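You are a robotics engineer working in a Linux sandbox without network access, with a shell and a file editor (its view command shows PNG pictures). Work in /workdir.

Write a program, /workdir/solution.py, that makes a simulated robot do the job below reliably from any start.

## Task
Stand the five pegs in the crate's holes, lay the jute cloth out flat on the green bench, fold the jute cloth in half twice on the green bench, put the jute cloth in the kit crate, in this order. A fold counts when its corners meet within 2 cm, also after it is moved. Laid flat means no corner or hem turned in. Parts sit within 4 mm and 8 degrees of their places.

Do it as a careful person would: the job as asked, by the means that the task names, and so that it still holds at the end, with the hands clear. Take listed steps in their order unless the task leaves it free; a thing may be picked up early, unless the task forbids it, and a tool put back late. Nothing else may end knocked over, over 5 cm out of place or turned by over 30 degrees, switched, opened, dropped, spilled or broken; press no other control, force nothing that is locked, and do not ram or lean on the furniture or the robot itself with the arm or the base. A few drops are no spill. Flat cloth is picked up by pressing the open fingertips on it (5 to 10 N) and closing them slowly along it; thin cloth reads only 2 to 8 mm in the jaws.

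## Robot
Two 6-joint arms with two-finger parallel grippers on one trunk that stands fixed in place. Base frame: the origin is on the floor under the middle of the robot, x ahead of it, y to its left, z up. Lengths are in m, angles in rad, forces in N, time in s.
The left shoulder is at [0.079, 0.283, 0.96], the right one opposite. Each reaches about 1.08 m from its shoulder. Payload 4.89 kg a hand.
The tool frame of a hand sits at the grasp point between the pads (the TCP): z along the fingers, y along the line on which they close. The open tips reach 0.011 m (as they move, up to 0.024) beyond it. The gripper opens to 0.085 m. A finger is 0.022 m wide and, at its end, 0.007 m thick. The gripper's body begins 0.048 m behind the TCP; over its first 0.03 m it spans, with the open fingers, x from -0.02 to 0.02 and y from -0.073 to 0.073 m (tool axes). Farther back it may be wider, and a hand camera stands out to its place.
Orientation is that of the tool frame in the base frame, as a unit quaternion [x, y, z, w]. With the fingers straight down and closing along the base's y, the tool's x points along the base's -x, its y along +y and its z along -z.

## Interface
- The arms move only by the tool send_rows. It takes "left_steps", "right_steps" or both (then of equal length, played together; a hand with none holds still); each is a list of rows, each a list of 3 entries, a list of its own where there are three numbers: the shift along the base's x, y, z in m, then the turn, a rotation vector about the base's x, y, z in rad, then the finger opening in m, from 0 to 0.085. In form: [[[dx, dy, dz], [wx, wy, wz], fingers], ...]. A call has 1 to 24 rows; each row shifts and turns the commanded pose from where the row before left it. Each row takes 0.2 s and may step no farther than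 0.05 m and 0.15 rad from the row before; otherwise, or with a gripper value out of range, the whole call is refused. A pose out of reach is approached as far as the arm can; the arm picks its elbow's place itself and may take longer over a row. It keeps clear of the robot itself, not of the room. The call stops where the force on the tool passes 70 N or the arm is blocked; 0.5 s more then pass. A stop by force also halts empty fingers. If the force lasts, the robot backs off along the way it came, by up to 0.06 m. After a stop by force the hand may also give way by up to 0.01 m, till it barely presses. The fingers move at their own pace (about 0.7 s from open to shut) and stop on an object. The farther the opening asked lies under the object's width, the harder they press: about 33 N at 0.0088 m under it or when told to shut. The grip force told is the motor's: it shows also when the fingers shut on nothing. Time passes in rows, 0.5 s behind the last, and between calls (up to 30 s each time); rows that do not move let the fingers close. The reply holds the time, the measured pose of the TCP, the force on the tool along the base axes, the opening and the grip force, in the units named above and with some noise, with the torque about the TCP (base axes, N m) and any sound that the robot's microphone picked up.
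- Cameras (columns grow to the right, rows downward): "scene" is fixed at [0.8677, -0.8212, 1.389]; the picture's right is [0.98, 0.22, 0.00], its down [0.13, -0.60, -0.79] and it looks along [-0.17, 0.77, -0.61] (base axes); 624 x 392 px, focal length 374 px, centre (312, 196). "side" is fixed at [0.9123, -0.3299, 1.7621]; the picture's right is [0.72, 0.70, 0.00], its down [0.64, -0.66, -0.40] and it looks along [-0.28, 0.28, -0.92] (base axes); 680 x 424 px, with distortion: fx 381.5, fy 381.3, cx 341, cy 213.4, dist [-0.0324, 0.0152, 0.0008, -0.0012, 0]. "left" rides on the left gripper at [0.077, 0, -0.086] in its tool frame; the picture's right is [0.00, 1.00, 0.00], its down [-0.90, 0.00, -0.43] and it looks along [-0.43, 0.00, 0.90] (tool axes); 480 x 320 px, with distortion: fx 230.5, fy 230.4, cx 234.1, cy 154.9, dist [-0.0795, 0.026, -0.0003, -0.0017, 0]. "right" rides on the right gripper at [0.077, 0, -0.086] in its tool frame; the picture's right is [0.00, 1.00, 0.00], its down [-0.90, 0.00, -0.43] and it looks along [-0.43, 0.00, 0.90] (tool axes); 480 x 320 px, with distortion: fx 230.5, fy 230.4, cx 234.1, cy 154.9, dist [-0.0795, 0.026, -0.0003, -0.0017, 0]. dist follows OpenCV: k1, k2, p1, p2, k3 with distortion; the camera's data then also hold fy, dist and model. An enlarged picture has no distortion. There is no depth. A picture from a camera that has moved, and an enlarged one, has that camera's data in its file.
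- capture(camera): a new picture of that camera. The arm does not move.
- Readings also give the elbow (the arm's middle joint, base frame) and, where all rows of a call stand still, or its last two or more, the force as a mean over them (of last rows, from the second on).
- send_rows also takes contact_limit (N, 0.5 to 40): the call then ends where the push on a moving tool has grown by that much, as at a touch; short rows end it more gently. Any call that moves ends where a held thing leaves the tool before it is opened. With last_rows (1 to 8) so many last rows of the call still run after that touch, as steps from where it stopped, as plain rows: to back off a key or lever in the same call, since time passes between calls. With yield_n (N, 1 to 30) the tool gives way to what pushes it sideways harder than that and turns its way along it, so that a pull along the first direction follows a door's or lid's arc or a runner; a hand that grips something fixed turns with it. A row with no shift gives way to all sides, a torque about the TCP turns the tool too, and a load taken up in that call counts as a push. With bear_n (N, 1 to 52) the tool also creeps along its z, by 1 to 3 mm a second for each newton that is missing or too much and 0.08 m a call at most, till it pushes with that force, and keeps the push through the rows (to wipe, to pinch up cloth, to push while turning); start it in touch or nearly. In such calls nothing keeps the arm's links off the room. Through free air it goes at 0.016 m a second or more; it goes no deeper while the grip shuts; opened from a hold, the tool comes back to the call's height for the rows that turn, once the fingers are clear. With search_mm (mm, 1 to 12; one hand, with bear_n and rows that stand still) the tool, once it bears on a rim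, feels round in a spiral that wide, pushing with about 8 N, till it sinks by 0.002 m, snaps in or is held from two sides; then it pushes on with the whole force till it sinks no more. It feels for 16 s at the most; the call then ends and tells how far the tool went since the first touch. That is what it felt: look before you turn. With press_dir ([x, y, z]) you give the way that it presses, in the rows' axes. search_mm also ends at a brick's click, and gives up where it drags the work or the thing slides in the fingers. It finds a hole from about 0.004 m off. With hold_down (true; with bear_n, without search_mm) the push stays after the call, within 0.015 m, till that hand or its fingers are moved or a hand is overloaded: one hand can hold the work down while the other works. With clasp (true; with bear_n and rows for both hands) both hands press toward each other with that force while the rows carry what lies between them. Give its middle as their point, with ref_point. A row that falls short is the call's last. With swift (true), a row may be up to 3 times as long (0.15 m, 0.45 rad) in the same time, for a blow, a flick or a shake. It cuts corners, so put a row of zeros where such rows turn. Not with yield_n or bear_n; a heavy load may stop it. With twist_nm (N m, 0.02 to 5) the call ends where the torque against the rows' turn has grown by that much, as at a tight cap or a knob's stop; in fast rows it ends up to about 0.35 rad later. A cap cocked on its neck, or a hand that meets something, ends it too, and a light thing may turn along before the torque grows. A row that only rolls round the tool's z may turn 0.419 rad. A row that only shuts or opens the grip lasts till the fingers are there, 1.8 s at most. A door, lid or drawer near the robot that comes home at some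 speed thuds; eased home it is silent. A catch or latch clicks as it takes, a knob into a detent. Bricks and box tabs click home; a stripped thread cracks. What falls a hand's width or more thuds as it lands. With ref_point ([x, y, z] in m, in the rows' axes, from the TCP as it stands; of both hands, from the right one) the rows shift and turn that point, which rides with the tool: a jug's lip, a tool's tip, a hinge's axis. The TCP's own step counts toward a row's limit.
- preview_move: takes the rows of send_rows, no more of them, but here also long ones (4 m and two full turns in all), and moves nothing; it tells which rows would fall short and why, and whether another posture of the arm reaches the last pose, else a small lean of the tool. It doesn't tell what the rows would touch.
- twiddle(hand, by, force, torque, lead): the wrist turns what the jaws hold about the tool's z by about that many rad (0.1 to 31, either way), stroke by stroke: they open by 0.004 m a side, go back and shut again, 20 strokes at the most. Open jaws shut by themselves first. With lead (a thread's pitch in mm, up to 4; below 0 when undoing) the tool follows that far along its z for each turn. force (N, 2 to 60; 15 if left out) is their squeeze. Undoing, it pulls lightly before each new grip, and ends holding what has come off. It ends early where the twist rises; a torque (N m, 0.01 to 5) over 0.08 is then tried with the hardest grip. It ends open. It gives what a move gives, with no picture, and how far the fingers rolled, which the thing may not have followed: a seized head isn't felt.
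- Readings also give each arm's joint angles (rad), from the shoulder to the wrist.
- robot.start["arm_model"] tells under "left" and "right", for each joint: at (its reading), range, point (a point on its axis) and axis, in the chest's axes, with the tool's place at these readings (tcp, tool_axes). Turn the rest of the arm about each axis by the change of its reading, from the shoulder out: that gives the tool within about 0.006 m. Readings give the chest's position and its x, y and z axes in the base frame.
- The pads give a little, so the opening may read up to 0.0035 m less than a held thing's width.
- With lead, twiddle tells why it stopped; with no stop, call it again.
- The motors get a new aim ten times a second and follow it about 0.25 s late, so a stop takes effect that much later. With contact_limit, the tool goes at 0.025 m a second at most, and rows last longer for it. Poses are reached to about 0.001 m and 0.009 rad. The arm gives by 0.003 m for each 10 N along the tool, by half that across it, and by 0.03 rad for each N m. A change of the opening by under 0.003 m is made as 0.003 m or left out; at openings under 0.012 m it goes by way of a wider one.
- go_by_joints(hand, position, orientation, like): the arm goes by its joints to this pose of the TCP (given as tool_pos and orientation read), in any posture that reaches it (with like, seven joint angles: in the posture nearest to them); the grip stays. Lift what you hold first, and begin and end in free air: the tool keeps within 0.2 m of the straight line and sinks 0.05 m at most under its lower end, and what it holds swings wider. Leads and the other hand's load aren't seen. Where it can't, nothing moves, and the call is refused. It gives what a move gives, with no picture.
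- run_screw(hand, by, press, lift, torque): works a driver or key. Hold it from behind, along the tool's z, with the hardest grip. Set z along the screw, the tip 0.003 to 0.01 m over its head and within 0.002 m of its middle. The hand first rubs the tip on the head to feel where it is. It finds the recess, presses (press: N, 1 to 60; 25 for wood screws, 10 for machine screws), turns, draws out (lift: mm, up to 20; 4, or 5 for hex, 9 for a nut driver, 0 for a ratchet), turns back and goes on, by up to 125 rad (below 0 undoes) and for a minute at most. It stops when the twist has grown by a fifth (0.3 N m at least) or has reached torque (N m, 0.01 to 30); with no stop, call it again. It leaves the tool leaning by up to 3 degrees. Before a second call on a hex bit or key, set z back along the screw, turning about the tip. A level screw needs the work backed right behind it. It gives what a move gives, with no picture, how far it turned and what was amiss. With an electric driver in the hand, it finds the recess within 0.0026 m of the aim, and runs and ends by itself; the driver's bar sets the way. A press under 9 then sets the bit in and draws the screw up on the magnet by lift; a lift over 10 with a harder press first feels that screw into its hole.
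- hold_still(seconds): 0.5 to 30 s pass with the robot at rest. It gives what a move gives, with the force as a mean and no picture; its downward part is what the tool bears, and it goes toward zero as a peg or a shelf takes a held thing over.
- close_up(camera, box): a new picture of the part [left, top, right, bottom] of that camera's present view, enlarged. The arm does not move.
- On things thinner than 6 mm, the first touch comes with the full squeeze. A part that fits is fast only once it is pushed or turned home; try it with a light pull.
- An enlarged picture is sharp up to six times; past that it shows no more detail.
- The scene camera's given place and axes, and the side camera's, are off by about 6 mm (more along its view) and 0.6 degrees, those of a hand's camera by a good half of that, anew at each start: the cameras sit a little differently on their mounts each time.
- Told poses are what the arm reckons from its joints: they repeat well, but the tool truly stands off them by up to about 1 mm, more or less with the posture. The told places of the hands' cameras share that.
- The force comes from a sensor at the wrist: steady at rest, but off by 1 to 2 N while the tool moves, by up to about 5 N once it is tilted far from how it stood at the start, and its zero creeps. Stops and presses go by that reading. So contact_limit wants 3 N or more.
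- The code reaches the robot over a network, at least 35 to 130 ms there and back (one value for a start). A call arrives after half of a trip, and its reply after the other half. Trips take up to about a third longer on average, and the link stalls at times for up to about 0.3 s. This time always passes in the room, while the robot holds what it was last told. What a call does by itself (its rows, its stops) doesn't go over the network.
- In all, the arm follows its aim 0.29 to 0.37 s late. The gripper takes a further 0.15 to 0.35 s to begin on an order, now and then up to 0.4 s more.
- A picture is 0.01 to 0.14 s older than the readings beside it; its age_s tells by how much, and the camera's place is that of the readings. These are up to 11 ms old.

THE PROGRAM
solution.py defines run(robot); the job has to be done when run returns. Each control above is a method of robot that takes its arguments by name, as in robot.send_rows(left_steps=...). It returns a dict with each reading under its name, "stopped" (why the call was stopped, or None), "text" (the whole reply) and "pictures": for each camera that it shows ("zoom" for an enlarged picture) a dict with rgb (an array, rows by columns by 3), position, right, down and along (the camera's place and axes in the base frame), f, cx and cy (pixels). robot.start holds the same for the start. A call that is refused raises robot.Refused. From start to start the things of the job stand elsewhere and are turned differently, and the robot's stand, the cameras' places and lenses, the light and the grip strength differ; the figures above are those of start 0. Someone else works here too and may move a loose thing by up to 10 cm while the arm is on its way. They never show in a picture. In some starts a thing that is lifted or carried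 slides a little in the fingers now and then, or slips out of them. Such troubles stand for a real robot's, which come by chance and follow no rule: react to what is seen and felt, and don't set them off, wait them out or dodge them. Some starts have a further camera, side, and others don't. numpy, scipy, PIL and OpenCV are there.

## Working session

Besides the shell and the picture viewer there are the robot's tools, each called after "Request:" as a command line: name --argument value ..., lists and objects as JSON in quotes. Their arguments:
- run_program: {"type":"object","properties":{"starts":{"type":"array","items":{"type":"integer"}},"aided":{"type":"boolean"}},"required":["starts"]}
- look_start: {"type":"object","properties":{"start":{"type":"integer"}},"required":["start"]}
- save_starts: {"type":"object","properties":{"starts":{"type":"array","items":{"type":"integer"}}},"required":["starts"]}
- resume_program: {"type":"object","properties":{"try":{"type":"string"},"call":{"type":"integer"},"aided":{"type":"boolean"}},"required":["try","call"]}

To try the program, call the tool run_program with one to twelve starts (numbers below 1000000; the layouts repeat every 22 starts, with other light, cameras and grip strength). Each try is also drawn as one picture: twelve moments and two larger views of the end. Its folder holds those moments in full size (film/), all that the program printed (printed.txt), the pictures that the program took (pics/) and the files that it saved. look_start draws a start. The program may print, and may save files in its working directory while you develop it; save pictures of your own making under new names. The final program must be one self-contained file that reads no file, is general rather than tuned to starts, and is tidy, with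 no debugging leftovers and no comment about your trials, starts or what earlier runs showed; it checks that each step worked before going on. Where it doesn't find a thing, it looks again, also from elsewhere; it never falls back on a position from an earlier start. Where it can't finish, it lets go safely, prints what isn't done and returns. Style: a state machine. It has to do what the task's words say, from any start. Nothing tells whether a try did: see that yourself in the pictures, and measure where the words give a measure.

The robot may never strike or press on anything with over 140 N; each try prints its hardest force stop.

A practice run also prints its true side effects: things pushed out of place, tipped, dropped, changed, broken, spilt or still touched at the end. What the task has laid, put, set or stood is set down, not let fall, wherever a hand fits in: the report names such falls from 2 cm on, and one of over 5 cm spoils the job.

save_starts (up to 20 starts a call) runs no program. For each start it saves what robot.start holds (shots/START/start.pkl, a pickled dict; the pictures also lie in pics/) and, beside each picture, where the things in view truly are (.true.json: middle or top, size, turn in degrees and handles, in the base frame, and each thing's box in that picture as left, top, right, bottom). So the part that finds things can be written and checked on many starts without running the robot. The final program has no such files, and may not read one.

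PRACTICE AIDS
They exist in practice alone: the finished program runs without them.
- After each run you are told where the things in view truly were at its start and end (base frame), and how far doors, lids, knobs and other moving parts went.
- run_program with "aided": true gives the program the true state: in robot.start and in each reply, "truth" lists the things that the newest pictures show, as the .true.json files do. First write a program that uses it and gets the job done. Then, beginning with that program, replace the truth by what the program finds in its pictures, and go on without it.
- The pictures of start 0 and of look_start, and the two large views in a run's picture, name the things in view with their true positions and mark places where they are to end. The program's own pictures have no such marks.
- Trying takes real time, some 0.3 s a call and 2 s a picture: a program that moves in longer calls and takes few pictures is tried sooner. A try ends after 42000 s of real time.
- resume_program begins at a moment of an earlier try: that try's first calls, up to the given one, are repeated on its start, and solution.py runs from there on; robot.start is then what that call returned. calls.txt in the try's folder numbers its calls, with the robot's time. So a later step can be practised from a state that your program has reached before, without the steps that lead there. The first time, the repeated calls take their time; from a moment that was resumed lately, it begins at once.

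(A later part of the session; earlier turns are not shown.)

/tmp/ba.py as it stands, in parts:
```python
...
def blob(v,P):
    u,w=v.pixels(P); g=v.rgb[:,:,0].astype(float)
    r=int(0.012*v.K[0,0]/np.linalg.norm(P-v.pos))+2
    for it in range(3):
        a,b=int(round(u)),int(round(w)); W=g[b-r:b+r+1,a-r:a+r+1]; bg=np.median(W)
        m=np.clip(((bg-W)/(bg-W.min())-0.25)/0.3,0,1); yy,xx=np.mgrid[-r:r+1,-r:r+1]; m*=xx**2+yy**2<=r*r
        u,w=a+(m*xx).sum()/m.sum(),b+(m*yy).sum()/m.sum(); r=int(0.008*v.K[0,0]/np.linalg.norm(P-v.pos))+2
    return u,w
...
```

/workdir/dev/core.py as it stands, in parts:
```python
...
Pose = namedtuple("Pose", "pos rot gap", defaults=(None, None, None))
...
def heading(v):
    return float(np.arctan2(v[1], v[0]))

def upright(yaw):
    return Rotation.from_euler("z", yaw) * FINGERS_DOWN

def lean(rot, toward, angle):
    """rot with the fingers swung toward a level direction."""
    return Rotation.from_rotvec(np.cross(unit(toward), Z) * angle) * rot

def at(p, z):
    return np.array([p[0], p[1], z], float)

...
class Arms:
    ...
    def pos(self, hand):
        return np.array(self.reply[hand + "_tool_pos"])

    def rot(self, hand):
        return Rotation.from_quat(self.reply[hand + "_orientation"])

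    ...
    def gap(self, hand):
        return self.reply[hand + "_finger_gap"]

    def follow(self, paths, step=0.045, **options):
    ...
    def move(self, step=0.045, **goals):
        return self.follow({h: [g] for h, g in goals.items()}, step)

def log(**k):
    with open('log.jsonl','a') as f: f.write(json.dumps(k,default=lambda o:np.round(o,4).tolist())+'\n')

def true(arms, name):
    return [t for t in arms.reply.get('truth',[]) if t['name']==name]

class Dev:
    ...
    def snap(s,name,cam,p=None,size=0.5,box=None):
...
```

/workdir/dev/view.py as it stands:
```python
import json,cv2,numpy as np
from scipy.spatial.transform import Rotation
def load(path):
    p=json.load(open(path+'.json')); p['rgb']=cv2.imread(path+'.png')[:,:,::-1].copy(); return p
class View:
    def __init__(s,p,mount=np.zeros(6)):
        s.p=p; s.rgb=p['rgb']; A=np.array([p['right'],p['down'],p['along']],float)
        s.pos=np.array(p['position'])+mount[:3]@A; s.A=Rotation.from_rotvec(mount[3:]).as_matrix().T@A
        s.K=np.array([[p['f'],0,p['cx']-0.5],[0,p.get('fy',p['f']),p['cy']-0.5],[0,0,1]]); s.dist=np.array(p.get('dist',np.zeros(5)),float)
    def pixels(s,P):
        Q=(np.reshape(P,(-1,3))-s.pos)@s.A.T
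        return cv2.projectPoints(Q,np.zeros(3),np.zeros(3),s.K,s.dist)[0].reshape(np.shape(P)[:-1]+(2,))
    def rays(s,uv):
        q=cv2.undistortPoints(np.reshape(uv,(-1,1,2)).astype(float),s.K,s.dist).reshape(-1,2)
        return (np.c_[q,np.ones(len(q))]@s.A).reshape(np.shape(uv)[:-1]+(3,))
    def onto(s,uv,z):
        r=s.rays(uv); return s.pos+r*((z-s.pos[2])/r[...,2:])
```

Request:
resume_program --try "017_start2" --call 50 --aided true

```text
start 2: the program ran to its end; ended at 87 s after 46 calls; force stops 0; side effects: ground peg0 is still touched; picture: runs/018_start2/film.png
truly, at the start (base frame, m): ground peg middle [0.718, 0.284, 0.798], turned -72.0 degrees; ground peg middle [0.737, 0.34, 0.798], turned -72.0 degrees; ground peg middle [0.786, 0.306, 0.798], turned -72.0 degrees; ground peg middle [0.806, 0.363, 0.798], turned -72.0 degrees; ground peg middle [0.855, 0.328, 0.798], turned -72.0 degrees; jute cloth middle [0.778, -0.016, 0.744], its own corners [[0.634, 0.144, 0.741], [0.635, -0.2, 0.742], [0.666, -0.099, 0.742], [0.775, 0.054, 0.743]], 55% lying open; green bench top [0.86, -0.01, 0.74], turned -90.0 degrees; kit crate top [0.839, -0.37, 0.745], turned -90.0 degrees; peg block middle [0.779, 0.332, 0.757], turned -72.0 degrees; kit crate middle [0.82, -0.37, 0.76], turned -90.0 degrees
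truly, at the end (base frame, m): ground peg middle [0.672, -0.37, 0.838], turned 120.0 degrees; ground peg middle [0.737, 0.34, 0.798], turned -72.0 degrees; ground peg middle [0.786, 0.306, 0.798], turned -72.0 degrees; ground peg middle [0.806, 0.363, 0.798], turned -72.0 degrees; ground peg middle [0.855, 0.328, 0.798], turned -72.0 degrees; jute cloth middle [0.778, -0.016, 0.744], its own corners [[0.634, 0.144, 0.741], [0.635, -0.2, 0.742], [0.666, -0.099, 0.742], [0.775, 0.054, 0.743]], 55% lying open; green bench top [0.86, -0.01, 0.74], turned -90.0 degrees; kit crate top [0.843, -0.37, 0.745], turned -90.0 degrees; kit crate middle [0.824, -0.37, 0.76], turned -90.0 degrees; peg block middle [0.779, 0.332, 0.757], turned -72.0 degrees
```

```bash
cd /workdir; cut -c1-250 runs/018*/log.jsonl
```

```text
{"t": 47.8, "odd": ["stopped in row 11 (right hand): the force on the tool changed by as much as was asked; the commanded pose now lies on the row's line, as far along as the tool got"]}
{"d": [0, 0], "moved": [-0.0002, 0.0001, -0.0395], "F": [-0.8, 2.0, 0.9], "peg": [[0.677, -0.369, 0.798], 0, [0.745, 0.851]]}
{"up": [[0.677, -0.369, 0.837], 0, [0.784, 0.891]], "e": [-0.0002, 0.0001, 0.0002]}
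{"t": 53.8, "odd": ["stopped in row 11 (right hand): the force on the tool changed by as much as was asked; the commanded pose now lies on the row's line, as far along as the tool got"]}
{"d": [2, 0], "moved": [-0.0003, -0.0001, -0.0395], "F": [-0.7, 1.4, 0.4], "peg": [[0.679, -0.37, 0.798], 0, [0.745, 0.851]]}
{"up": [[0.679, -0.37, 0.837], 0, [0.784, 0.89]], "e": [-0.0001, -0.0001, -0.0003]}
{"t": 57.9, "odd": ["stopped in row 4 (right hand): the force on the tool changed by as much as was asked; the commanded pose now lies on the row's line, as far along as the tool got"]}
{"d": [-2, 0], "moved": [0.0002, 0.0004, -0.0044], "F": [-0.8, 1.9, 0.2], "peg": [[0.675, -0.369, 0.833], 0, [0.78, 0.886]]}
{"up": [[0.675, -0.369, 0.837], 0, [0.784, 0.89]], "e": [0.0, 0.0005, -0.0006]}
{"t": 63.1, "odd": ["stopped in row 11 (right hand): the force on the tool changed by as much as was asked; the commanded pose now lies on the row's line, as far along as the tool got"]}
{"d": [0, 2], "moved": [0.0003, -0.0004, -0.0394], "F": [-0.3, 2.4, 0.3], "peg": [[0.677, -0.368, 0.798], 0, [0.745, 0.851]]}
{"up": [[0.677, -0.368, 0.837], 0, [0.784, 0.89]], "e": [0.0, -0.0004, -0.0005]}
{"d": [3.5, 0], "moved": [-0.0002, 0.0004, -0.0393], "F": [-0.9, 2.6, 4.8], "peg": [[0.681, -0.37, 0.798], 0, [0.745, 0.851]]}
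{"up": [[0.681, -0.37, 0.835], 1, [0.782, 0.888]], "e": [0.0001, 0.0, -0.0027]}
{"t": 72.9, "odd": ["stopped in row 4 (right hand): the force on the tool changed by as much as was asked; the commanded pose now lies on the row's line, as far along as the tool got"]}
{"d": [-3.5, 0], "moved": [0.0003, 0.0003, -0.0043], "F": [-0.5, 2.7, 0.3], "peg": [[0.674, -0.369, 0.833], 0, [0.78, 0.886]]}
{"up": [[0.674, -0.369, 0.837], 1, [0.784, 0.89]], "e": [0.0, 0.0001, -0.0003]}
{"t": 76.4, "odd": ["stopped in row 4 (right hand): the force on the tool changed by as much as was asked; the commanded pose now lies on the row's line, as far along as the tool got"]}
{"d": [0, 3.5], "moved": [0.0004, 0.0003, -0.0043], "F": [-0.1, 2.3, 0.0], "peg": [[0.677, -0.366, 0.833], 0, [0.78, 0.886]]}
{"up": [[0.677, -0.366, 0.837], 0, [0.784, 0.89]], "e": [0.0004, 0.0004, -0.0008]}
{"t": 81.7, "odd": ["stopped in row 11 (right hand): the force on the tool changed by as much as was asked; the commanded pose now lies on the row's line, as far along as the tool got"]}
{"d": [5, 0], "moved": [-0.0002, 0.0009, -0.0394], "F": [-1.4, 2.2, 0.0], "peg": [[0.682, -0.369, 0.798], 1, [0.745, 0.851]]}
{"up": [[0.682, -0.369, 0.837], 0, [0.784, 0.89]], "e": [-0.0002, 0.0007, 0.0]}
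{"t": 85.8, "odd": ["stopped in row 4 (right hand): the force on the tool changed by as much as was asked; the commanded pose now lies on the row's line, as far along as the tool got"]}
{"d": [-5, 0], "moved": [-0.0001, 0.0, -0.0044], "F": [0.2, 1.8, 0.9], "peg": [[0.672, -0.37, 0.833], 1, [0.78, 0.886]]}
{"up": [[0.672, -0.37, 0.838], 1, [0.784, 0.891]], "e": [-0.0007, -0.0001, 0.0003]}
```

```bash
cd /workdir; cat > dev/p2.py <<'E'
BZ=0.74
def run(robot):
    try: job(robot)
    except Halt: print('halt')
def job(robot):
    arms=Arms(robot); dv=Dev(arms)
    def look(cam): return robot.capture(camera=cam)['truth']
    def near(T,p):
        P=[t for t in T if t['name']=='ground peg']
        return min(P,key=lambda t:np.linalg.norm(np.array(t['centre'])-p))
    def held(tag,h):
        t=near(look(h),arms.pos(h)); rel=arms.rot(h).inv().apply(t['centre']-arms.pos(h))
        log(tag=tag,t=arms.reply['clock'],rel=rel,tilt=t['tilt'],gap=arms.gap(h),c=t['centre']); return t
    RL=lean(upright(-np.pi/2),-Y,0.3); RR=lean(upright(np.pi/2),Y,0.9); RI=lean(upright(0),X,0.9)
    cr=np.array([t for t in true(arms,'kit crate') if 'centre' in t][0]['centre']); H=np.array([cr[0]-0.08,cr[1]+0.37,0.90])
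    arms.move(left=Pose(np.array([0.66,H[1]+0.28,1.0]),upright(0),0.045),right=Pose(H-0.2*Y+0.03*Z,RR,0.035))
    for k in range(5):
        P=[t for t in look('left') if t['name']=='ground peg' and t['centre'][1]>H[1]]; P.sort(key=lambda t:t['centre'][0]); p=np.array(P[0]['centre'])
        for again in range(2):
            yaw=heading(p-[0.06,0.42,0]); a=np.array([np.cos(yaw),np.sin(yaw),0]); R=lean(upright(yaw),a,0.3); head=at(p,0.847); z=R.apply(Z)
            arms.move(left=Pose(head-z*0.07,R,0.045)); q=np.array(near(look('left'),p)['centre'])
            if np.linalg.norm(q-p)<0.002: break
            log(tag='moved',p=p,q=q); p=q
        arms.move(left=Pose(head-z*0.008),step=0.02); arms.follow({'left':[Pose(gap=0.0)]})
        arms.move(left=Pose(arms.pos('left')+0.05*Z),step=0.02); held('lifted','left')
        G=H-0.042*Z
        arms.move(left=Pose(H-RL.apply(Z)*0.008,RL),right=Pose(G-RR.apply(Z)*0.008-0.11*Y,RR,0.035)); t=held('shown','left'); G=np.array(t['centre'])+0.007*Z
        arms.move(right=Pose(G-RR.apply(Z)*0.008),step=0.025); arms.follow({'right':[Pose(gap=0.0)]})
        arms.follow({'left':[Pose(gap=0.045),Pose(arms.pos('left')-RL.apply(Z)*0.06)]}); held('taken','right')
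        hole=at(cr+[-0.1435,(k-2)*0.048,0],0.78)
        arms.follow({'right':[Pose(at(hole+0.1*Y-0.03*X,0.87),lean(upright(0.4),[np.cos(.4),np.sin(.4),0],0.9)),Pose(hole+0.07*Z-RI.apply(Z)*0.008,RI)],'left':[Pose(np.array([0.66,H[1]+0.28,1.0]),upright(0)),Pose()]})
        t=held('over','right'); T=look('right'); c2=np.array([t for t in T if t['name']=='kit crate' and 'centre' in t][0]['centre'])
        if np.linalg.norm(c2-cr)>0.002: log(tag='crate moved',p=cr,q=c2)
        cr=c2; hole=at(cr+[-0.1435,(k-2)*0.048,0],0.78)
        q=arms.pos('right')+hole+0.003*Z-at(t['centre'],t['foot_top_z'][0])
        arms.move(right=Pose(q,RI),step=0.02)
        try: arms.follow({'right':[Pose(q-0.041*Z)]},step=0.005,contact_limit=5)
        except Halt: pass
        held('in','right')
        arms.follow({'right':[Pose(gap=0.03),Pose(arms.pos('right')-0.05*X+0.02*Z),Pose(arms.pos('right')-0.05*X+0.06*Z+0.05*Y)]},step=0.025)
        log(tag='set',peg=near(look('right'),hole))
        arms.move(right=Pose(H-0.2*Y+0.03*Z,RR,0.035))
    dv.snap('z','scene',hole,0.4)
E
cat dev/core.py dev/p2.py > solution.py
```

```text
(no output)
```

Request:
run_program --starts '[40,41,42,43,44,45,46,47,48,49,50,51]' --aided true

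```text
start 40: the program crashed; ended at 0 s after 0 calls; force stops 0; side effects: none; picture: runs/019_start40/film.png
truly, at the start (base frame, m): ground peg middle [0.823, 0.242, 0.798], turned -76.0 degrees; ground peg middle [0.846, 0.297, 0.798], turned -76.0 degrees; ground peg middle [0.893, 0.259, 0.798], turned -76.0 degrees; ground peg middle [0.916, 0.314, 0.798], turned -76.0 degrees; ground peg middle [0.963, 0.276, 0.798], turned -76.0 degrees; jute cloth middle [0.827, 0.007, 0.744], its own corners [[0.655, 0.137, 0.741], [0.723, -0.2, 0.742], [0.734, -0.096, 0.742], [0.808, 0.076, 0.743]], 55% lying open; green bench top [0.86, -0.01, 0.74], turned -90.0 degrees; kit crate top [0.839, -0.37, 0.745], turned -90.0 degrees
truly, at the end (base frame, m): ground peg middle [0.823, 0.242, 0.798], turned -76.0 degrees; ground peg middle [0.846, 0.297, 0.798], turned -76.0 degrees; ground peg middle [0.893, 0.259, 0.798], turned -76.0 degrees; ground peg middle [0.916, 0.314, 0.798], turned -76.0 degrees; ground peg middle [0.963, 0.276, 0.798], turned -76.0 degrees; jute cloth middle [0.827, 0.007, 0.744], its own corners [[0.655, 0.137, 0.741], [0.723, -0.2, 0.742], [0.734, -0.096, 0.742], [0.808, 0.076, 0.743]], 55% lying open; green bench top [0.86, -0.01, 0.74], turned -90.0 degrees; kit crate top [0.839, -0.37, 0.745], turned -90.0 degrees
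Traceback (most recent call last):
  File "solution.py", line 113, in run
    try: job(robot)
         ~~~^^^^^^^
  File "solution.py", line 125, in job
    cr=np.array([t for t in true(arms,'kit crate') if 'centre' in t][0]['centre']); H=np.array([cr[0]-0.08,cr[1]+0.37,0.90])
                ~~~~~~~~~~~~~~~~~~~~~~~~~~~~~~~~~~~~~~~~~~~~~~~~~~~~^^^
IndexError: list index out of range

start 41: the program ran to its end; ended at 149 s after 112 calls; force stops 0; side effects: none; picture: runs/019_start41/film.png
truly, at the start (base frame, m): ground peg middle [0.79, 0.254, 0.798], turned -107.0 degrees; ground peg middle [0.839, 0.29, 0.798], turned -107.0 degrees; ground peg middle [0.859, 0.233, 0.798], turned -107.0 degrees; ground peg middle [0.908, 0.268, 0.798], turned -107.0 degrees; ground peg middle [0.928, 0.212, 0.798], turned -107.0 degrees; jute cloth middle [0.829, 0.016, 0.744], its own corners [[0.701, 0.188, 0.741], [0.671, -0.155, 0.742], [0.71, -0.058, 0.742], [0.833, 0.085, 0.743]], 55% lying open; green bench top [0.86, -0.01, 0.74], turned -90.0 degrees; kit crate top [0.839, -0.37, 0.745], turned -90.0 degrees; peg block middle [0.868, 0.258, 0.757], turned -107.0 degrees; kit crate middle [0.82, -0.37, 0.76], turned -90.0 degrees
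truly, at the end (base frame, m): ground peg middle [0.671, -0.467, 0.798], turned 85.0 degrees; ground peg middle [0.671, -0.42, 0.798], turned 82.0 degrees; ground peg middle [0.67, -0.372, 0.798], turned 86.0 degrees; ground peg middle [0.67, -0.324, 0.798], turned 81.0 degrees; ground peg middle [0.67, -0.275, 0.798], turned 86.0 degrees; jute cloth middle [0.829, 0.016, 0.744], its own corners [[0.701, 0.188, 0.741], [0.671, -0.155, 0.742], [0.71, -0.058, 0.742], [0.833, 0.085, 0.743]], 55% lying open; green bench top [0.86, -0.01, 0.74], turned -90.0 degrees; kit crate top [0.831, -0.371, 0.745], turned -90.0 degrees; kit crate middle [0.812, -0.371, 0.76], turned -90.0 degrees; peg block middle [0.868, 0.258, 0.757], turned -107.0 degrees

start 42: the program ran to its end; ended at 139 s after 112 calls; force stops 0; side effects: none; picture: runs/019_start42/film.png
truly, at the start (base frame, m): ground peg middle [0.648, 0.292, 0.798], turned -87.0 degrees; ground peg middle [0.681, 0.341, 0.798], turned -87.0 degrees; ground peg middle [0.719, 0.295, 0.798], turned -87.0 degrees; ground peg middle [0.753, 0.344, 0.798], turned -87.0 degrees; ground peg middle [0.791, 0.298, 0.798], turned -87.0 degrees; jute cloth middle [0.81, -0.019, 0.744], its own corners [[0.655, 0.131, 0.741], [0.682, -0.213, 0.742], [0.706, -0.11, 0.742], [0.804, 0.05, 0.743]], 55% lying open; green bench top [0.86, -0.01, 0.74], turned -90.0 degrees; kit crate top [0.839, -0.37, 0.745], turned -90.0 degrees; kit crate middle [0.82, -0.37, 0.76], turned -90.0 degrees; peg block middle [0.72, 0.321, 0.757], turned -87.0 degrees
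truly, at the end (base frame, m): ground peg middle [0.674, -0.464, 0.798], turned 105.0 degrees; ground peg middle [0.673, -0.418, 0.798], turned 101.0 degrees; ground peg middle [0.675, -0.369, 0.798], turned 104.0 degrees; ground peg middle [0.675, -0.322, 0.798], turned 100.0 degrees; ground peg middle [0.672, -0.274, 0.798], turned 103.0 degrees; jute cloth middle [0.81, -0.019, 0.744], its own corners [[0.655, 0.131, 0.741], [0.682, -0.213, 0.742], [0.706, -0.11, 0.742], [0.804, 0.05, 0.743]], 55% lying open; green bench top [0.86, -0.01, 0.74], turned -90.0 degrees; kit crate top [0.836, -0.369, 0.745], turned -90.0 degrees; kit crate middle [0.816, -0.369, 0.76], turned -90.0 degrees; peg block middle [0.72, 0.321, 0.757], turned -87.0 degrees

start 43: the program ran to its end; ended at 148 s after 112 calls; force stops 0; side effects: none; picture: runs/019_start43/film.png
truly, at the start (base frame, m): ground peg middle [0.624, 0.374, 0.798], turned -95.0 degrees; ground peg middle [0.663, 0.419, 0.798], turned -95.0 degrees; ground peg middle [0.695, 0.368, 0.798], turned -95.0 degrees; ground peg middle [0.735, 0.413, 0.798], turned -95.0 degrees; ground peg middle [0.767, 0.362, 0.798], turned -95.0 degrees; jute cloth middle [0.831, 0.135, 0.744], its own corners [[0.669, 0.278, 0.741], [0.71, -0.063, 0.742], [0.73, 0.039, 0.742], [0.821, 0.203, 0.743]], 55% lying open; green bench top [0.86, 0.09, 0.74], turned -90.0 degrees; kit crate top [0.839, -0.27, 0.745], turned -90.0 degrees; peg block middle [0.699, 0.395, 0.757], turned -95.0 degrees; kit crate middle [0.82, -0.27, 0.76], turned -90.0 degrees
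truly, at the end (base frame, m): ground peg middle [0.675, -0.365, 0.798], turned 90.0 degrees; ground peg middle [0.675, -0.318, 0.798], turned 85.0 degrees; ground peg middle [0.673, -0.27, 0.798], turned 90.0 degrees; ground peg middle [0.675, -0.223, 0.798], turned 85.0 degrees; ground peg middle [0.675, -0.173, 0.798], turned 89.0 degrees; jute cloth middle [0.831, 0.135, 0.744], its own corners [[0.669, 0.278, 0.741], [0.71, -0.063, 0.742], [0.73, 0.039, 0.742], [0.821, 0.203, 0.743]], 55% lying open; green bench top [0.86, 0.09, 0.74], turned -90.0 degrees; kit crate top [0.836, -0.27, 0.745], turned -90.0 degrees; peg block middle [0.699, 0.395, 0.757], turned -95.0 degrees; kit crate middle [0.816, -0.27, 0.76], turned -90.0 degrees

start 44: the program ran to its end; ended at 144 s after 112 calls; force stops 0; side effects: none; picture: runs/019_start44/film.png
truly, at the start (base frame, m): ground peg middle [0.67, 0.26, 0.798], turned -82.0 degrees; ground peg middle [0.699, 0.313, 0.798], turned -82.0 degrees; ground peg middle [0.741, 0.27, 0.798], turned -82.0 degrees; ground peg middle [0.77, 0.323, 0.798], turned -82.0 degrees; ground peg middle [0.812, 0.28, 0.798], turned -82.0 degrees; jute cloth middle [0.791, -0.028, 0.743], its own corners [[0.688, 0.161, 0.741], [0.61, -0.175, 0.742], [0.663, -0.083, 0.742], [0.806, 0.04, 0.743]], 56% lying open; green bench top [0.86, -0.01, 0.74], turned -90.0 degrees; kit crate top [0.839, -0.37, 0.745], turned -90.0 degrees; peg block middle [0.739, 0.297, 0.757], turned -82.0 degrees; kit crate middle [0.82, -0.37, 0.76], turned -90.0 degrees
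truly, at the end (base frame, m): ground peg middle [0.675, -0.467, 0.798], turned 110.0 degrees; ground peg middle [0.675, -0.418, 0.798], turned 107.0 degrees; ground peg middle [0.677, -0.37, 0.798], turned 109.0 degrees; ground peg middle [0.674, -0.322, 0.798], turned 106.0 degrees; ground peg middle [0.674, -0.275, 0.798], turned 107.0 degrees; jute cloth middle [0.791, -0.028, 0.743], its own corners [[0.688, 0.161, 0.741], [0.61, -0.175, 0.742], [0.663, -0.083, 0.742], [0.806, 0.04, 0.743]], 56% lying open; green bench top [0.86, -0.01, 0.74], turned -90.0 degrees; kit crate top [0.838, -0.37, 0.745], turned -90.0 degrees; kit crate middle [0.818, -0.37, 0.76], turned -90.0 degrees; peg block middle [0.739, 0.297, 0.757], turned -82.0 degrees

start 45: the program crashed; ended at 0 s after 0 calls; force stops 0; side effects: none; picture: runs/019_start45/film.png
truly, at the start (base frame, m): ground peg middle [0.729, 0.13, 0.798], turned -68.0 degrees; ground peg middle [0.744, 0.188, 0.798], turned -68.0 degrees; ground peg middle [0.796, 0.157, 0.798], turned -68.0 degrees; ground peg middle [0.811, 0.215, 0.798], turned -68.0 degrees; ground peg middle [0.863, 0.184, 0.798], turned -68.0 degrees; jute cloth middle [0.834, -0.111, 0.743], its own corners [[0.655, 0.008, 0.741], [0.742, -0.325, 0.742], [0.747, -0.22, 0.742], [0.814, -0.041, 0.744]], 56% lying open; green bench top [0.91, -0.11, 0.74], turned -90.0 degrees; kit crate top [0.889, -0.47, 0.745], turned -90.0 degrees
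truly, at the end (base frame, m): ground peg middle [0.729, 0.13, 0.798], turned -68.0 degrees; ground peg middle [0.744, 0.188, 0.798], turned -68.0 degrees; ground peg middle [0.796, 0.157, 0.798], turned -68.0 degrees; ground peg middle [0.811, 0.215, 0.798], turned -68.0 degrees; ground peg middle [0.863, 0.184, 0.798], turned -68.0 degrees; jute cloth middle [0.834, -0.111, 0.743], its own corners [[0.655, 0.008, 0.741], [0.742, -0.325, 0.742], [0.747, -0.22, 0.742], [0.814, -0.041, 0.744]], 56% lying open; green bench top [0.91, -0.11, 0.74], turned -90.0 degrees; kit crate top [0.889, -0.47, 0.745], turned -90.0 degrees
Traceback (most recent call last):
  File "solution.py", line 113, in run
    try: job(robot)
         ~~~^^^^^^^
  File "solution.py", line 125, in job
    cr=np.array([t for t in true(arms,'kit crate') if 'centre' in t][0]['centre']); H=np.array([cr[0]-0.08,cr[1]+0.37,0.90])
                ~~~~~~~~~~~~~~~~~~~~~~~~~~~~~~~~~~~~~~~~~~~~~~~~~~~~^^^
IndexError: list index out of range

start 46: the program ran to its end; ended at 142 s after 112 calls; force stops 0; side effects: none; picture: runs/019_start46/film.png
truly, at the start (base frame, m): ground peg middle [0.718, 0.284, 0.798], turned -72.0 degrees; ground peg middle [0.737, 0.34, 0.798], turned -72.0 degrees; ground peg middle [0.786, 0.306, 0.798], turned -72.0 degrees; ground peg middle [0.806, 0.363, 0.798], turned -72.0 degrees; ground peg middle [0.855, 0.328, 0.798], turned -72.0 degrees; jute cloth middle [0.778, -0.016, 0.744], its own corners [[0.634, 0.144, 0.741], [0.635, -0.2, 0.742], [0.666, -0.099, 0.742], [0.775, 0.054, 0.743]], 55% lying open; green bench top [0.86, -0.01, 0.74], turned -90.0 degrees; kit crate top [0.839, -0.37, 0.745], turned -90.0 degrees; peg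 block middle [0.779, 0.332, 0.757], turned -72.0 degrees; kit crate middle [0.82, -0.37, 0.76], turned -90.0 degrees
truly, at the end (base frame, m): ground peg middle [0.676, -0.466, 0.798], turned 105.0 degrees; ground peg middle [0.675, -0.418, 0.798], turned 115.0 degrees; ground peg middle [0.676, -0.37, 0.798], turned 117.0 degrees; ground peg middle [0.676, -0.323, 0.798], turned 111.0 degrees; ground peg middle [0.675, -0.274, 0.798], turned 108.0 degrees; jute cloth middle [0.778, -0.016, 0.744], its own corners [[0.634, 0.144, 0.741], [0.635, -0.2, 0.742], [0.666, -0.099, 0.742], [0.775, 0.054, 0.743]], 55% lying open; green bench top [0.86, -0.01, 0.74], turned -90.0 degrees; kit crate top [0.838, -0.37, 0.745], turned -90.0 degrees; kit crate middle [0.819, -0.37, 0.76], turned -90.0 degrees; peg block middle [0.779, 0.332, 0.757], turned -72.0 degrees

start 47: the program ran to its end; ended at 39 s after 29 calls; force stops 0; side effects: none; picture: runs/019_start47/film.png
truly, at the start (base frame, m): ground peg middle [0.691, 0.36, 0.798], turned -127.0 degrees; ground peg middle [0.749, 0.376, 0.798], turned -127.0 degrees; ground peg middle [0.749, 0.316, 0.798], turned -127.0 degrees; ground peg middle [0.806, 0.333, 0.798], turned -127.0 degrees; ground peg middle [0.806, 0.273, 0.798], turned -127.0 degrees; jute cloth middle [0.867, -0.004, 0.744], its own corners [[0.724, 0.157, 0.741], [0.723, -0.187, 0.742], [0.755, -0.087, 0.742], [0.865, 0.066, 0.743]], 56% lying open; green bench top [0.86, -0.01, 0.74], turned -90.0 degrees; kit crate top [0.839, -0.37, 0.745], turned -90.0 degrees; peg block middle [0.766, 0.336, 0.757], turned -127.0 degrees; kit crate middle [0.82, -0.37, 0.76], turned -90.0 degrees
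truly, at the end (base frame, m): ground peg middle [0.677, -0.466, 0.798], turned 58.0 degrees; ground peg middle [0.747, 0.379, 0.798], turned -137.0 degrees; ground peg middle [0.749, 0.316, 0.798], turned -127.0 degrees; ground peg middle [0.806, 0.333, 0.798], turned -127.0 degrees; ground peg middle [0.806, 0.273, 0.798], turned -127.0 degrees; jute cloth middle [0.867, -0.004, 0.744], its own corners [[0.724, 0.157, 0.741], [0.723, -0.187, 0.742], [0.755, -0.087, 0.742], [0.865, 0.066, 0.743]], 56% lying open; green bench top [0.86, -0.01, 0.74], turned -90.0 degrees; kit crate top [0.838, -0.37, 0.745], turned -90.0 degrees; peg block middle [0.766, 0.336, 0.757], turned -127.0 degrees; kit crate middle [0.819, -0.37, 0.76], turned -90.0 degrees
halt

start 48: the program ran to its end; ended at 142 s after 112 calls; force stops 0; side effects: none; picture: runs/019_start48/film.png
truly, at the start (base frame, m): ground peg middle [0.696, 0.211, 0.798], turned -74.0 degrees; ground peg middle [0.718, 0.267, 0.798], turned -74.0 degrees; ground peg middle [0.765, 0.231, 0.798], turned -74.0 degrees; ground peg middle [0.787, 0.287, 0.798], turned -74.0 degrees; ground peg middle [0.835, 0.25, 0.798], turned -74.0 degrees; jute cloth middle [0.855, 0.004, 0.743], its own corners [[0.744, 0.189, 0.741], [0.679, -0.149, 0.742], [0.729, -0.056, 0.742], [0.867, 0.072, 0.744]], 56% lying open; green bench top [0.86, -0.01, 0.74], turned -90.0 degrees; kit crate top [0.839, -0.37, 0.745], turned -90.0 degrees; peg block middle [0.759, 0.257, 0.757], turned -74.0 degrees; kit crate middle [0.82, -0.37, 0.76], turned -90.0 degrees
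truly, at the end (base frame, m): ground peg middle [0.677, -0.467, 0.798], turned 125.0 degrees; ground peg middle [0.677, -0.418, 0.798], turned 119.0 degrees; ground peg middle [0.676, -0.371, 0.798], turned 121.0 degrees; ground peg middle [0.677, -0.322, 0.798], turned 107.0 degrees; ground peg middle [0.678, -0.275, 0.798], turned 118.0 degrees; jute cloth middle [0.855, 0.004, 0.743], its own corners [[0.744, 0.189, 0.741], [0.679, -0.149, 0.742], [0.729, -0.056, 0.742], [0.867, 0.072, 0.744]], 56% lying open; green bench top [0.86, -0.01, 0.74], turned -90.0 degrees; kit crate top [0.839, -0.37, 0.745], turned -90.0 degrees; kit crate middle [0.82, -0.37, 0.76], turned -90.0 degrees; peg block middle [0.759, 0.257, 0.757], turned -74.0 degrees

start 49: the program ran to its end; ended at 145 s after 112 calls; force stops 0; side effects: none; picture: runs/019_start49/film.png
truly, at the start (base frame, m): ground peg middle [0.826, 0.277, 0.798], turned -58.0 degrees; ground peg middle [0.83, 0.336, 0.798], turned -58.0 degrees; ground peg middle [0.887, 0.315, 0.798], turned -58.0 degrees; ground peg middle [0.891, 0.375, 0.798], turned -58.0 degrees; ground peg middle [0.947, 0.354, 0.798], turned -58.0 degrees; jute cloth middle [0.862, -0.003, 0.744], its own corners [[0.682, 0.116, 0.741], [0.769, -0.217, 0.742], [0.774, -0.111, 0.742], [0.843, 0.064, 0.743]], 56% lying open; green bench top [0.86, -0.01, 0.74], turned -90.0 degrees; kit crate top [0.839, -0.37, 0.745], turned -90.0 degrees; kit crate middle [0.82, -0.37, 0.76], turned -90.0 degrees
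truly, at the end (base frame, m): ground peg middle [0.676, -0.467, 0.798], turned 133.0 degrees; ground peg middle [0.677, -0.418, 0.798], turned 134.0 degrees; ground peg middle [0.677, -0.37, 0.798], turned 130.0 degrees; ground peg middle [0.677, -0.323, 0.798], turned 129.0 degrees; ground peg middle [0.677, -0.273, 0.798], turned 128.0 degrees; jute cloth middle [0.862, -0.003, 0.744], its own corners [[0.682, 0.116, 0.741], [0.769, -0.217, 0.742], [0.774, -0.111, 0.742], [0.843, 0.064, 0.743]], 56% lying open; green bench top [0.86, -0.01, 0.74], turned -90.0 degrees; kit crate top [0.839, -0.37, 0.745], turned -90.0 degrees; kit crate middle [0.82, -0.37, 0.76], turned -90.0 degrees; peg block middle [0.874, 0.338, 0.757], turned -58.0 degrees

start 50: the program ran to its end; ended at 149 s after 112 calls; force stops 0; side effects: none; picture: runs/019_start50/film.png
truly, at the start (base frame, m): ground peg middle [0.727, 0.25, 0.798], turned -82.0 degrees; ground peg middle [0.756, 0.302, 0.798], turned -82.0 degrees; ground peg middle [0.798, 0.26, 0.798], turned -82.0 degrees; ground peg middle [0.827, 0.312, 0.798], turned -82.0 degrees; ground peg middle [0.869, 0.27, 0.798], turned -82.0 degrees; jute cloth middle [0.789, -0.07, 0.744], its own corners [[0.647, 0.092, 0.741], [0.644, -0.252, 0.742], [0.676, -0.152, 0.742], [0.788, -0.001, 0.743]], 55% lying open; green bench top [0.86, -0.06, 0.74], turned -90.0 degrees; kit crate top [0.839, -0.42, 0.745], turned -90.0 degrees; peg block middle [0.796, 0.286, 0.757], turned -82.0 degrees; kit crate middle [0.82, -0.42, 0.76], turned -90.0 degrees
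truly, at the end (base frame, m): ground peg middle [0.677, -0.515, 0.798], turned 111.0 degrees; ground peg middle [0.677, -0.469, 0.798], turned 107.0 degrees; ground peg middle [0.676, -0.42, 0.798], turned 109.0 degrees; ground peg middle [0.675, -0.372, 0.798], turned 106.0 degrees; ground peg middle [0.675, -0.323, 0.798], turned 107.0 degrees; jute cloth middle [0.789, -0.07, 0.744], its own corners [[0.647, 0.092, 0.741], [0.644, -0.252, 0.742], [0.676, -0.152, 0.742], [0.788, -0.001, 0.743]], 55% lying open; green bench top [0.86, -0.06, 0.74], turned -90.0 degrees; kit crate top [0.838, -0.419, 0.745], turned -90.0 degrees; kit crate middle [0.819, -0.419, 0.76], turned -90.0 degrees; peg block middle [0.796, 0.286, 0.757], turned -82.0 degrees

start 51: the program ran to its end; ended at 143 s after 112 calls; force stops 0; side effects: none; picture: runs/019_start51/film.png
truly, at the start (base frame, m): ground peg middle [0.733, 0.233, 0.798], turned -69.0 degrees; ground peg middle [0.75, 0.291, 0.798], turned -69.0 degrees; ground peg middle [0.801, 0.259, 0.798], turned -69.0 degrees; ground peg middle [0.818, 0.316, 0.798], turned -69.0 degrees; ground peg middle [0.868, 0.284, 0.798], turned -69.0 degrees; jute cloth middle [0.833, -0.041, 0.744], its own corners [[0.707, 0.133, 0.741], [0.672, -0.209, 0.742], [0.713, -0.113, 0.742], [0.837, 0.03, 0.744]], 55% lying open; green bench top [0.86, -0.01, 0.74], turned -90.0 degrees; kit crate top [0.839, -0.37, 0.745], turned -90.0 degrees; peg block middle [0.793, 0.284, 0.757], turned -69.0 degrees; kit crate middle [0.82, -0.37, 0.76], turned -90.0 degrees
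truly, at the end (base frame, m): ground peg middle [0.678, -0.467, 0.798], turned 128.0 degrees; ground peg middle [0.676, -0.418, 0.798], turned 121.0 degrees; ground peg middle [0.677, -0.369, 0.798], turned 123.0 degrees; ground peg middle [0.677, -0.322, 0.798], turned 118.0 degrees; ground peg middle [0.678, -0.274, 0.798], turned 120.0 degrees; jute cloth middle [0.833, -0.041, 0.744], its own corners [[0.707, 0.133, 0.741], [0.672, -0.209, 0.742], [0.713, -0.113, 0.742], [0.837, 0.03, 0.744]], 55% lying open; green bench top [0.86, -0.01, 0.74], turned -90.0 degrees; kit crate top [0.839, -0.37, 0.745], turned -90.0 degrees; kit crate middle [0.819, -0.37, 0.76], turned -90.0 degrees; peg block middle [0.793, 0.284, 0.757], turned -69.0 degrees
```

```bash
cd /workdir; python3 - <<'E'
import json,glob,numpy as np
for f in sorted(glob.glob('runs/019*/log.jsonl')):
    L=[json.loads(l) for l in open(f)]; out=[]; prev={}
    for l in L:
        if 'odd' in l and 'changed by as much' not in l['odd'][0]: out.append(str(l)[:200])
        t=l.get('tag')
        if t in('moved','crate moved'): out.append(f"{t} {np.round((np.array(l['q'])-l['p'])*1000)}")
        if t in('shown','over'):
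            d=(np.array(l['rel'])-prev['rel'])*1000
            if np.abs(d).max()>1.6: out.append(f"slide {t} {np.round(d)} tilt {l['tilt']}")
        if 'rel' in l: prev=l
    print(f[5:16],'tilts',[l['peg']['tilt'] for l in L if l.get('tag')=='set'],[l['tilt'] for l in L if l.get('tag')=='lifted'],out)
E
tail -3 runs/019_start47/log.jsonl | cut -c1-300
```

```text
019_start41 tilts [3, 3, 2, 3, 3] [3, 3, 2, 2, 2] ['crate moved [-2.  0.  0.]', 'crate moved [-2.  0.  0.]', 'crate moved [-2.  0.  0.]']
019_start42 tilts [2, 1, 3, 2, 0] [1, 2, 2, 2, 2] []
019_start43 tilts [3, 2, 0, 2, 3] [2, 2, 3, 3, 3] []
019_start44 tilts [0, 0, 2, 0, 0] [2, 2, 2, 2, 2] []
019_start46 tilts [0, 0, 1, 1, 0] [2, 1, 1, 1, 2] ['slide over [3. 0. 2.] tilt 0']
019_start47 tilts [3] [3] ["{'t': 39.2, 'odd': ['stopped in row 3 (left hand): the held thing left the tool; the commanded pose is now the measured one']}"]
019_start48 tilts [0, 0, 2, 1, 1] [2, 2, 2, 2, 2] []
019_start49 tilts [0, 0, 0, 1, 2] [1, 1, 1, 1, 1] ['slide shown [ 2. -1. -0.] tilt 1', 'slide shown [ 2. -2.  0.] tilt 1']
019_start50 tilts [2, 2, 1, 0, 0] [2, 2, 1, 2, 2] []
019_start51 tilts [2, 0, 2, 0, 2] [2, 2, 2, 2, 2] []
{"tag": "in", "t": 26.1, "rel": [0.0047, -0.0001, 0.0119], "tilt": 3, "gap": 0.0087, "c": [0.677, -0.466, 0.798]}
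{"tag": "set", "peg": {"name": "ground peg", "centre": [0.677, -0.466, 0.798], "size": [0.024, 0.024, 0.106], "yaw": 58.0, "tilt": 3, "foot_top_z": [0.744, 0.852]}}
{"t": 39.2, "odd": ["stopped in row 3 (left hand): the held thing left the tool; the commanded pose is now the measured one"]}
```

View /workdir/runs/019_start47/film.png

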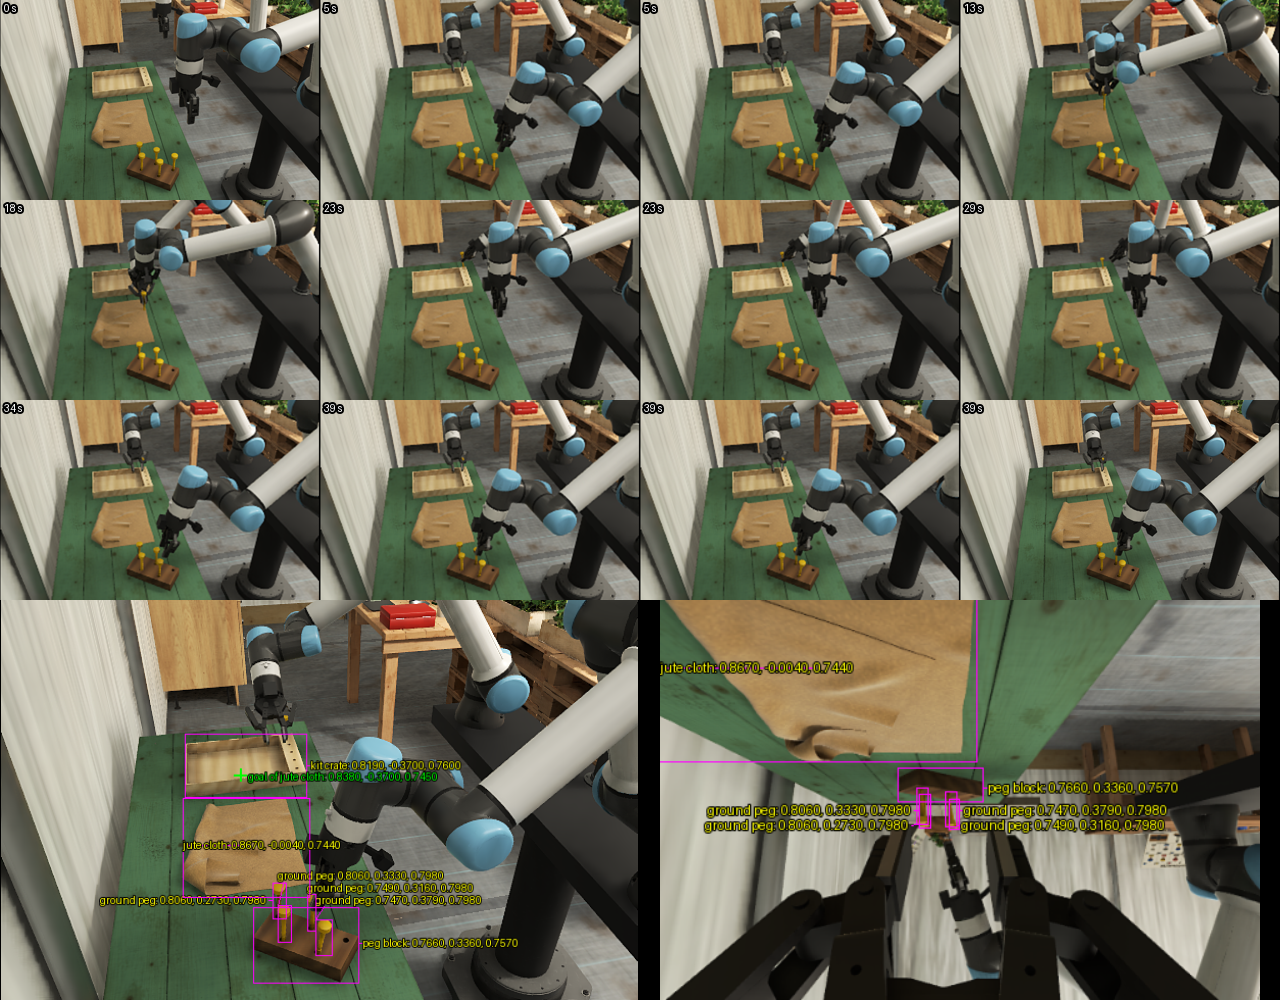

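```bash
cd /workdir; cat > /tmp/fin.py <<'E'
import sys; sys.path.insert(0,'/workdir/dev')
from view import *
import glob
from scipy.optimize import least_squares
exec(open('/tmp/ba.py').read().split('for s in')[0].split('np.set_print')[1].join(['np.set_print','']))
CAM=np.array([0.077,0,-0.086]); al=np.array([-0.43,0,0.9028]); al/=np.linalg.norm(al); A0=np.array([[0,1,0],[-al[2],0,al[0]],al])
def toolpic(p): return dict(p,position=CAM,right=A0[0],down=A0[1],along=A0[2])
out=[]
for s in (0,2,5):
    fs=sorted(glob.glob(f'/workdir/runs/017_start{s}/pics/*_right.png'))[2:9]
    pics=[load(f[:-4]) for f in fs]
    H0=np.array([[0.6765,-0.37+k*0.048,0.78] for k in range(-2,3)])
    obs=[np.array([blob(View(p),h) for h in H0]) for p in pics]
    def res(x): return np.r_[np.concatenate([(View(pics[k],x[:6]).pixels(H0+x[6:9])-obs[k]).ravel() for k in range(7)])/0.15,x[:3]/0.004,x[3:6]/0.006,x[6:9]/0.0006]
    r=least_squares(res,np.zeros(9),x_scale=1e-3,loss='soft_l1'); m=r.x[:6]
    print(s,r.fun[:-9].std()*0.15,r.x[:3]*1000,np.degrees(r.x[3:6]),r.x[6:]*1000)
    row=[]
    for n,sg in (('006',-1),('007',1)):
        v=View(toolpic(load(f'/workdir/runs/017_start{s}/pics/{n}_zoom')),m); im=v.rgb[:,:,::-1].copy()
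        # rectify onto the pad plane
        zz,xx=np.meshgrid(np.arange(-0.025,0.02,0.0001),np.arange(-0.016,0.016,0.0001))
        uv=v.pixels(np.stack([xx,np.full_like(xx,sg*0.0425),zz],-1)).astype(np.float32)
        o=cv2.remap(im,uv[...,0],uv[...,1],cv2.INTER_LINEAR); o=np.clip(o*1.5,0,255).astype(np.uint8)
        cv2.rectangle(o,(0,50),(360,270),(0,0,255),1); row.append(o)
    out.append(np.hstack(row))
cv2.imwrite('/tmp/m.png',np.vstack(out))
E
python3 /tmp/fin.py; python3 - <<'E'
import pickle,numpy as np
from scipy.spatial.transform import Rotation as R
for s in range(0,6):
  S=pickle.load(open(f'/workdir/shots/{s}/start.pkl','rb'))
  for h in ('left','right'):
    p=S['pictures'][h]; r=R.from_quat(S[h+'_orientation']).inv()
    print(np.round(r.apply(p['position']-np.array(S[h+'_tool_pos'])),4),np.round(r.apply(p['along']),4),S[h+'_finger_gap'])
E
```

```text
0 0.08960524359242054 [ 1.08 -1.45  1.05] [-0.06 -0.02  0.27] [ 0.43 -0.41 -0.32]
2 1.586855994712251 [-6.45  2.92  4.71] [ 0.04  0.15 -0.09] [ 0.92 -0.01  0.37]
5 0.153154113893438 [-0.74 -0.21  3.51] [ 0.15 -0.3  -0.07] [-0.37  0.56 -0.62]
[ 0.077   0.0006 -0.0873] [-0.429  -0.0015  0.9033] 0.0851
[ 0.0779  0.0002 -0.0865] [-0.4302 -0.0011  0.9028] 0.0851
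[ 0.0768  0.0005 -0.0869] [-4.321e-01 -5.000e-04  9.018e-01] 0.0851
[ 0.0778  0.0001 -0.0869] [-4.308e-01  7.000e-04  9.025e-01] 0.0851
[ 0.0767  0.0009 -0.0869] [-4.306e-01 -9.000e-04  9.025e-01] 0.0852
[ 0.0778  0.0003 -0.0867] [-4.298e-01 -9.000e-04  9.029e-01] 0.0852
[ 0.077   0.0005 -0.0872] [-0.4293 -0.0011  0.9032] 0.0853
[ 0.0779  0.0002 -0.0867] [-0.4301 -0.0018  0.9028] 0.0853
[ 0.0753  0.0004 -0.0833] [-0.4309  0.001   0.9024] 0.0851
[ 0.0778  0.0004 -0.0867] [-4.310e-01  9.000e-04  9.024e-01] 0.0851
[ 0.0769  0.0002 -0.0869] [-4.307e-01  5.000e-04  9.025e-01] 0.0852
[ 0.0775  0.0001 -0.0865] [-4.298e-01  9.000e-04  9.029e-01] 0.0852
```

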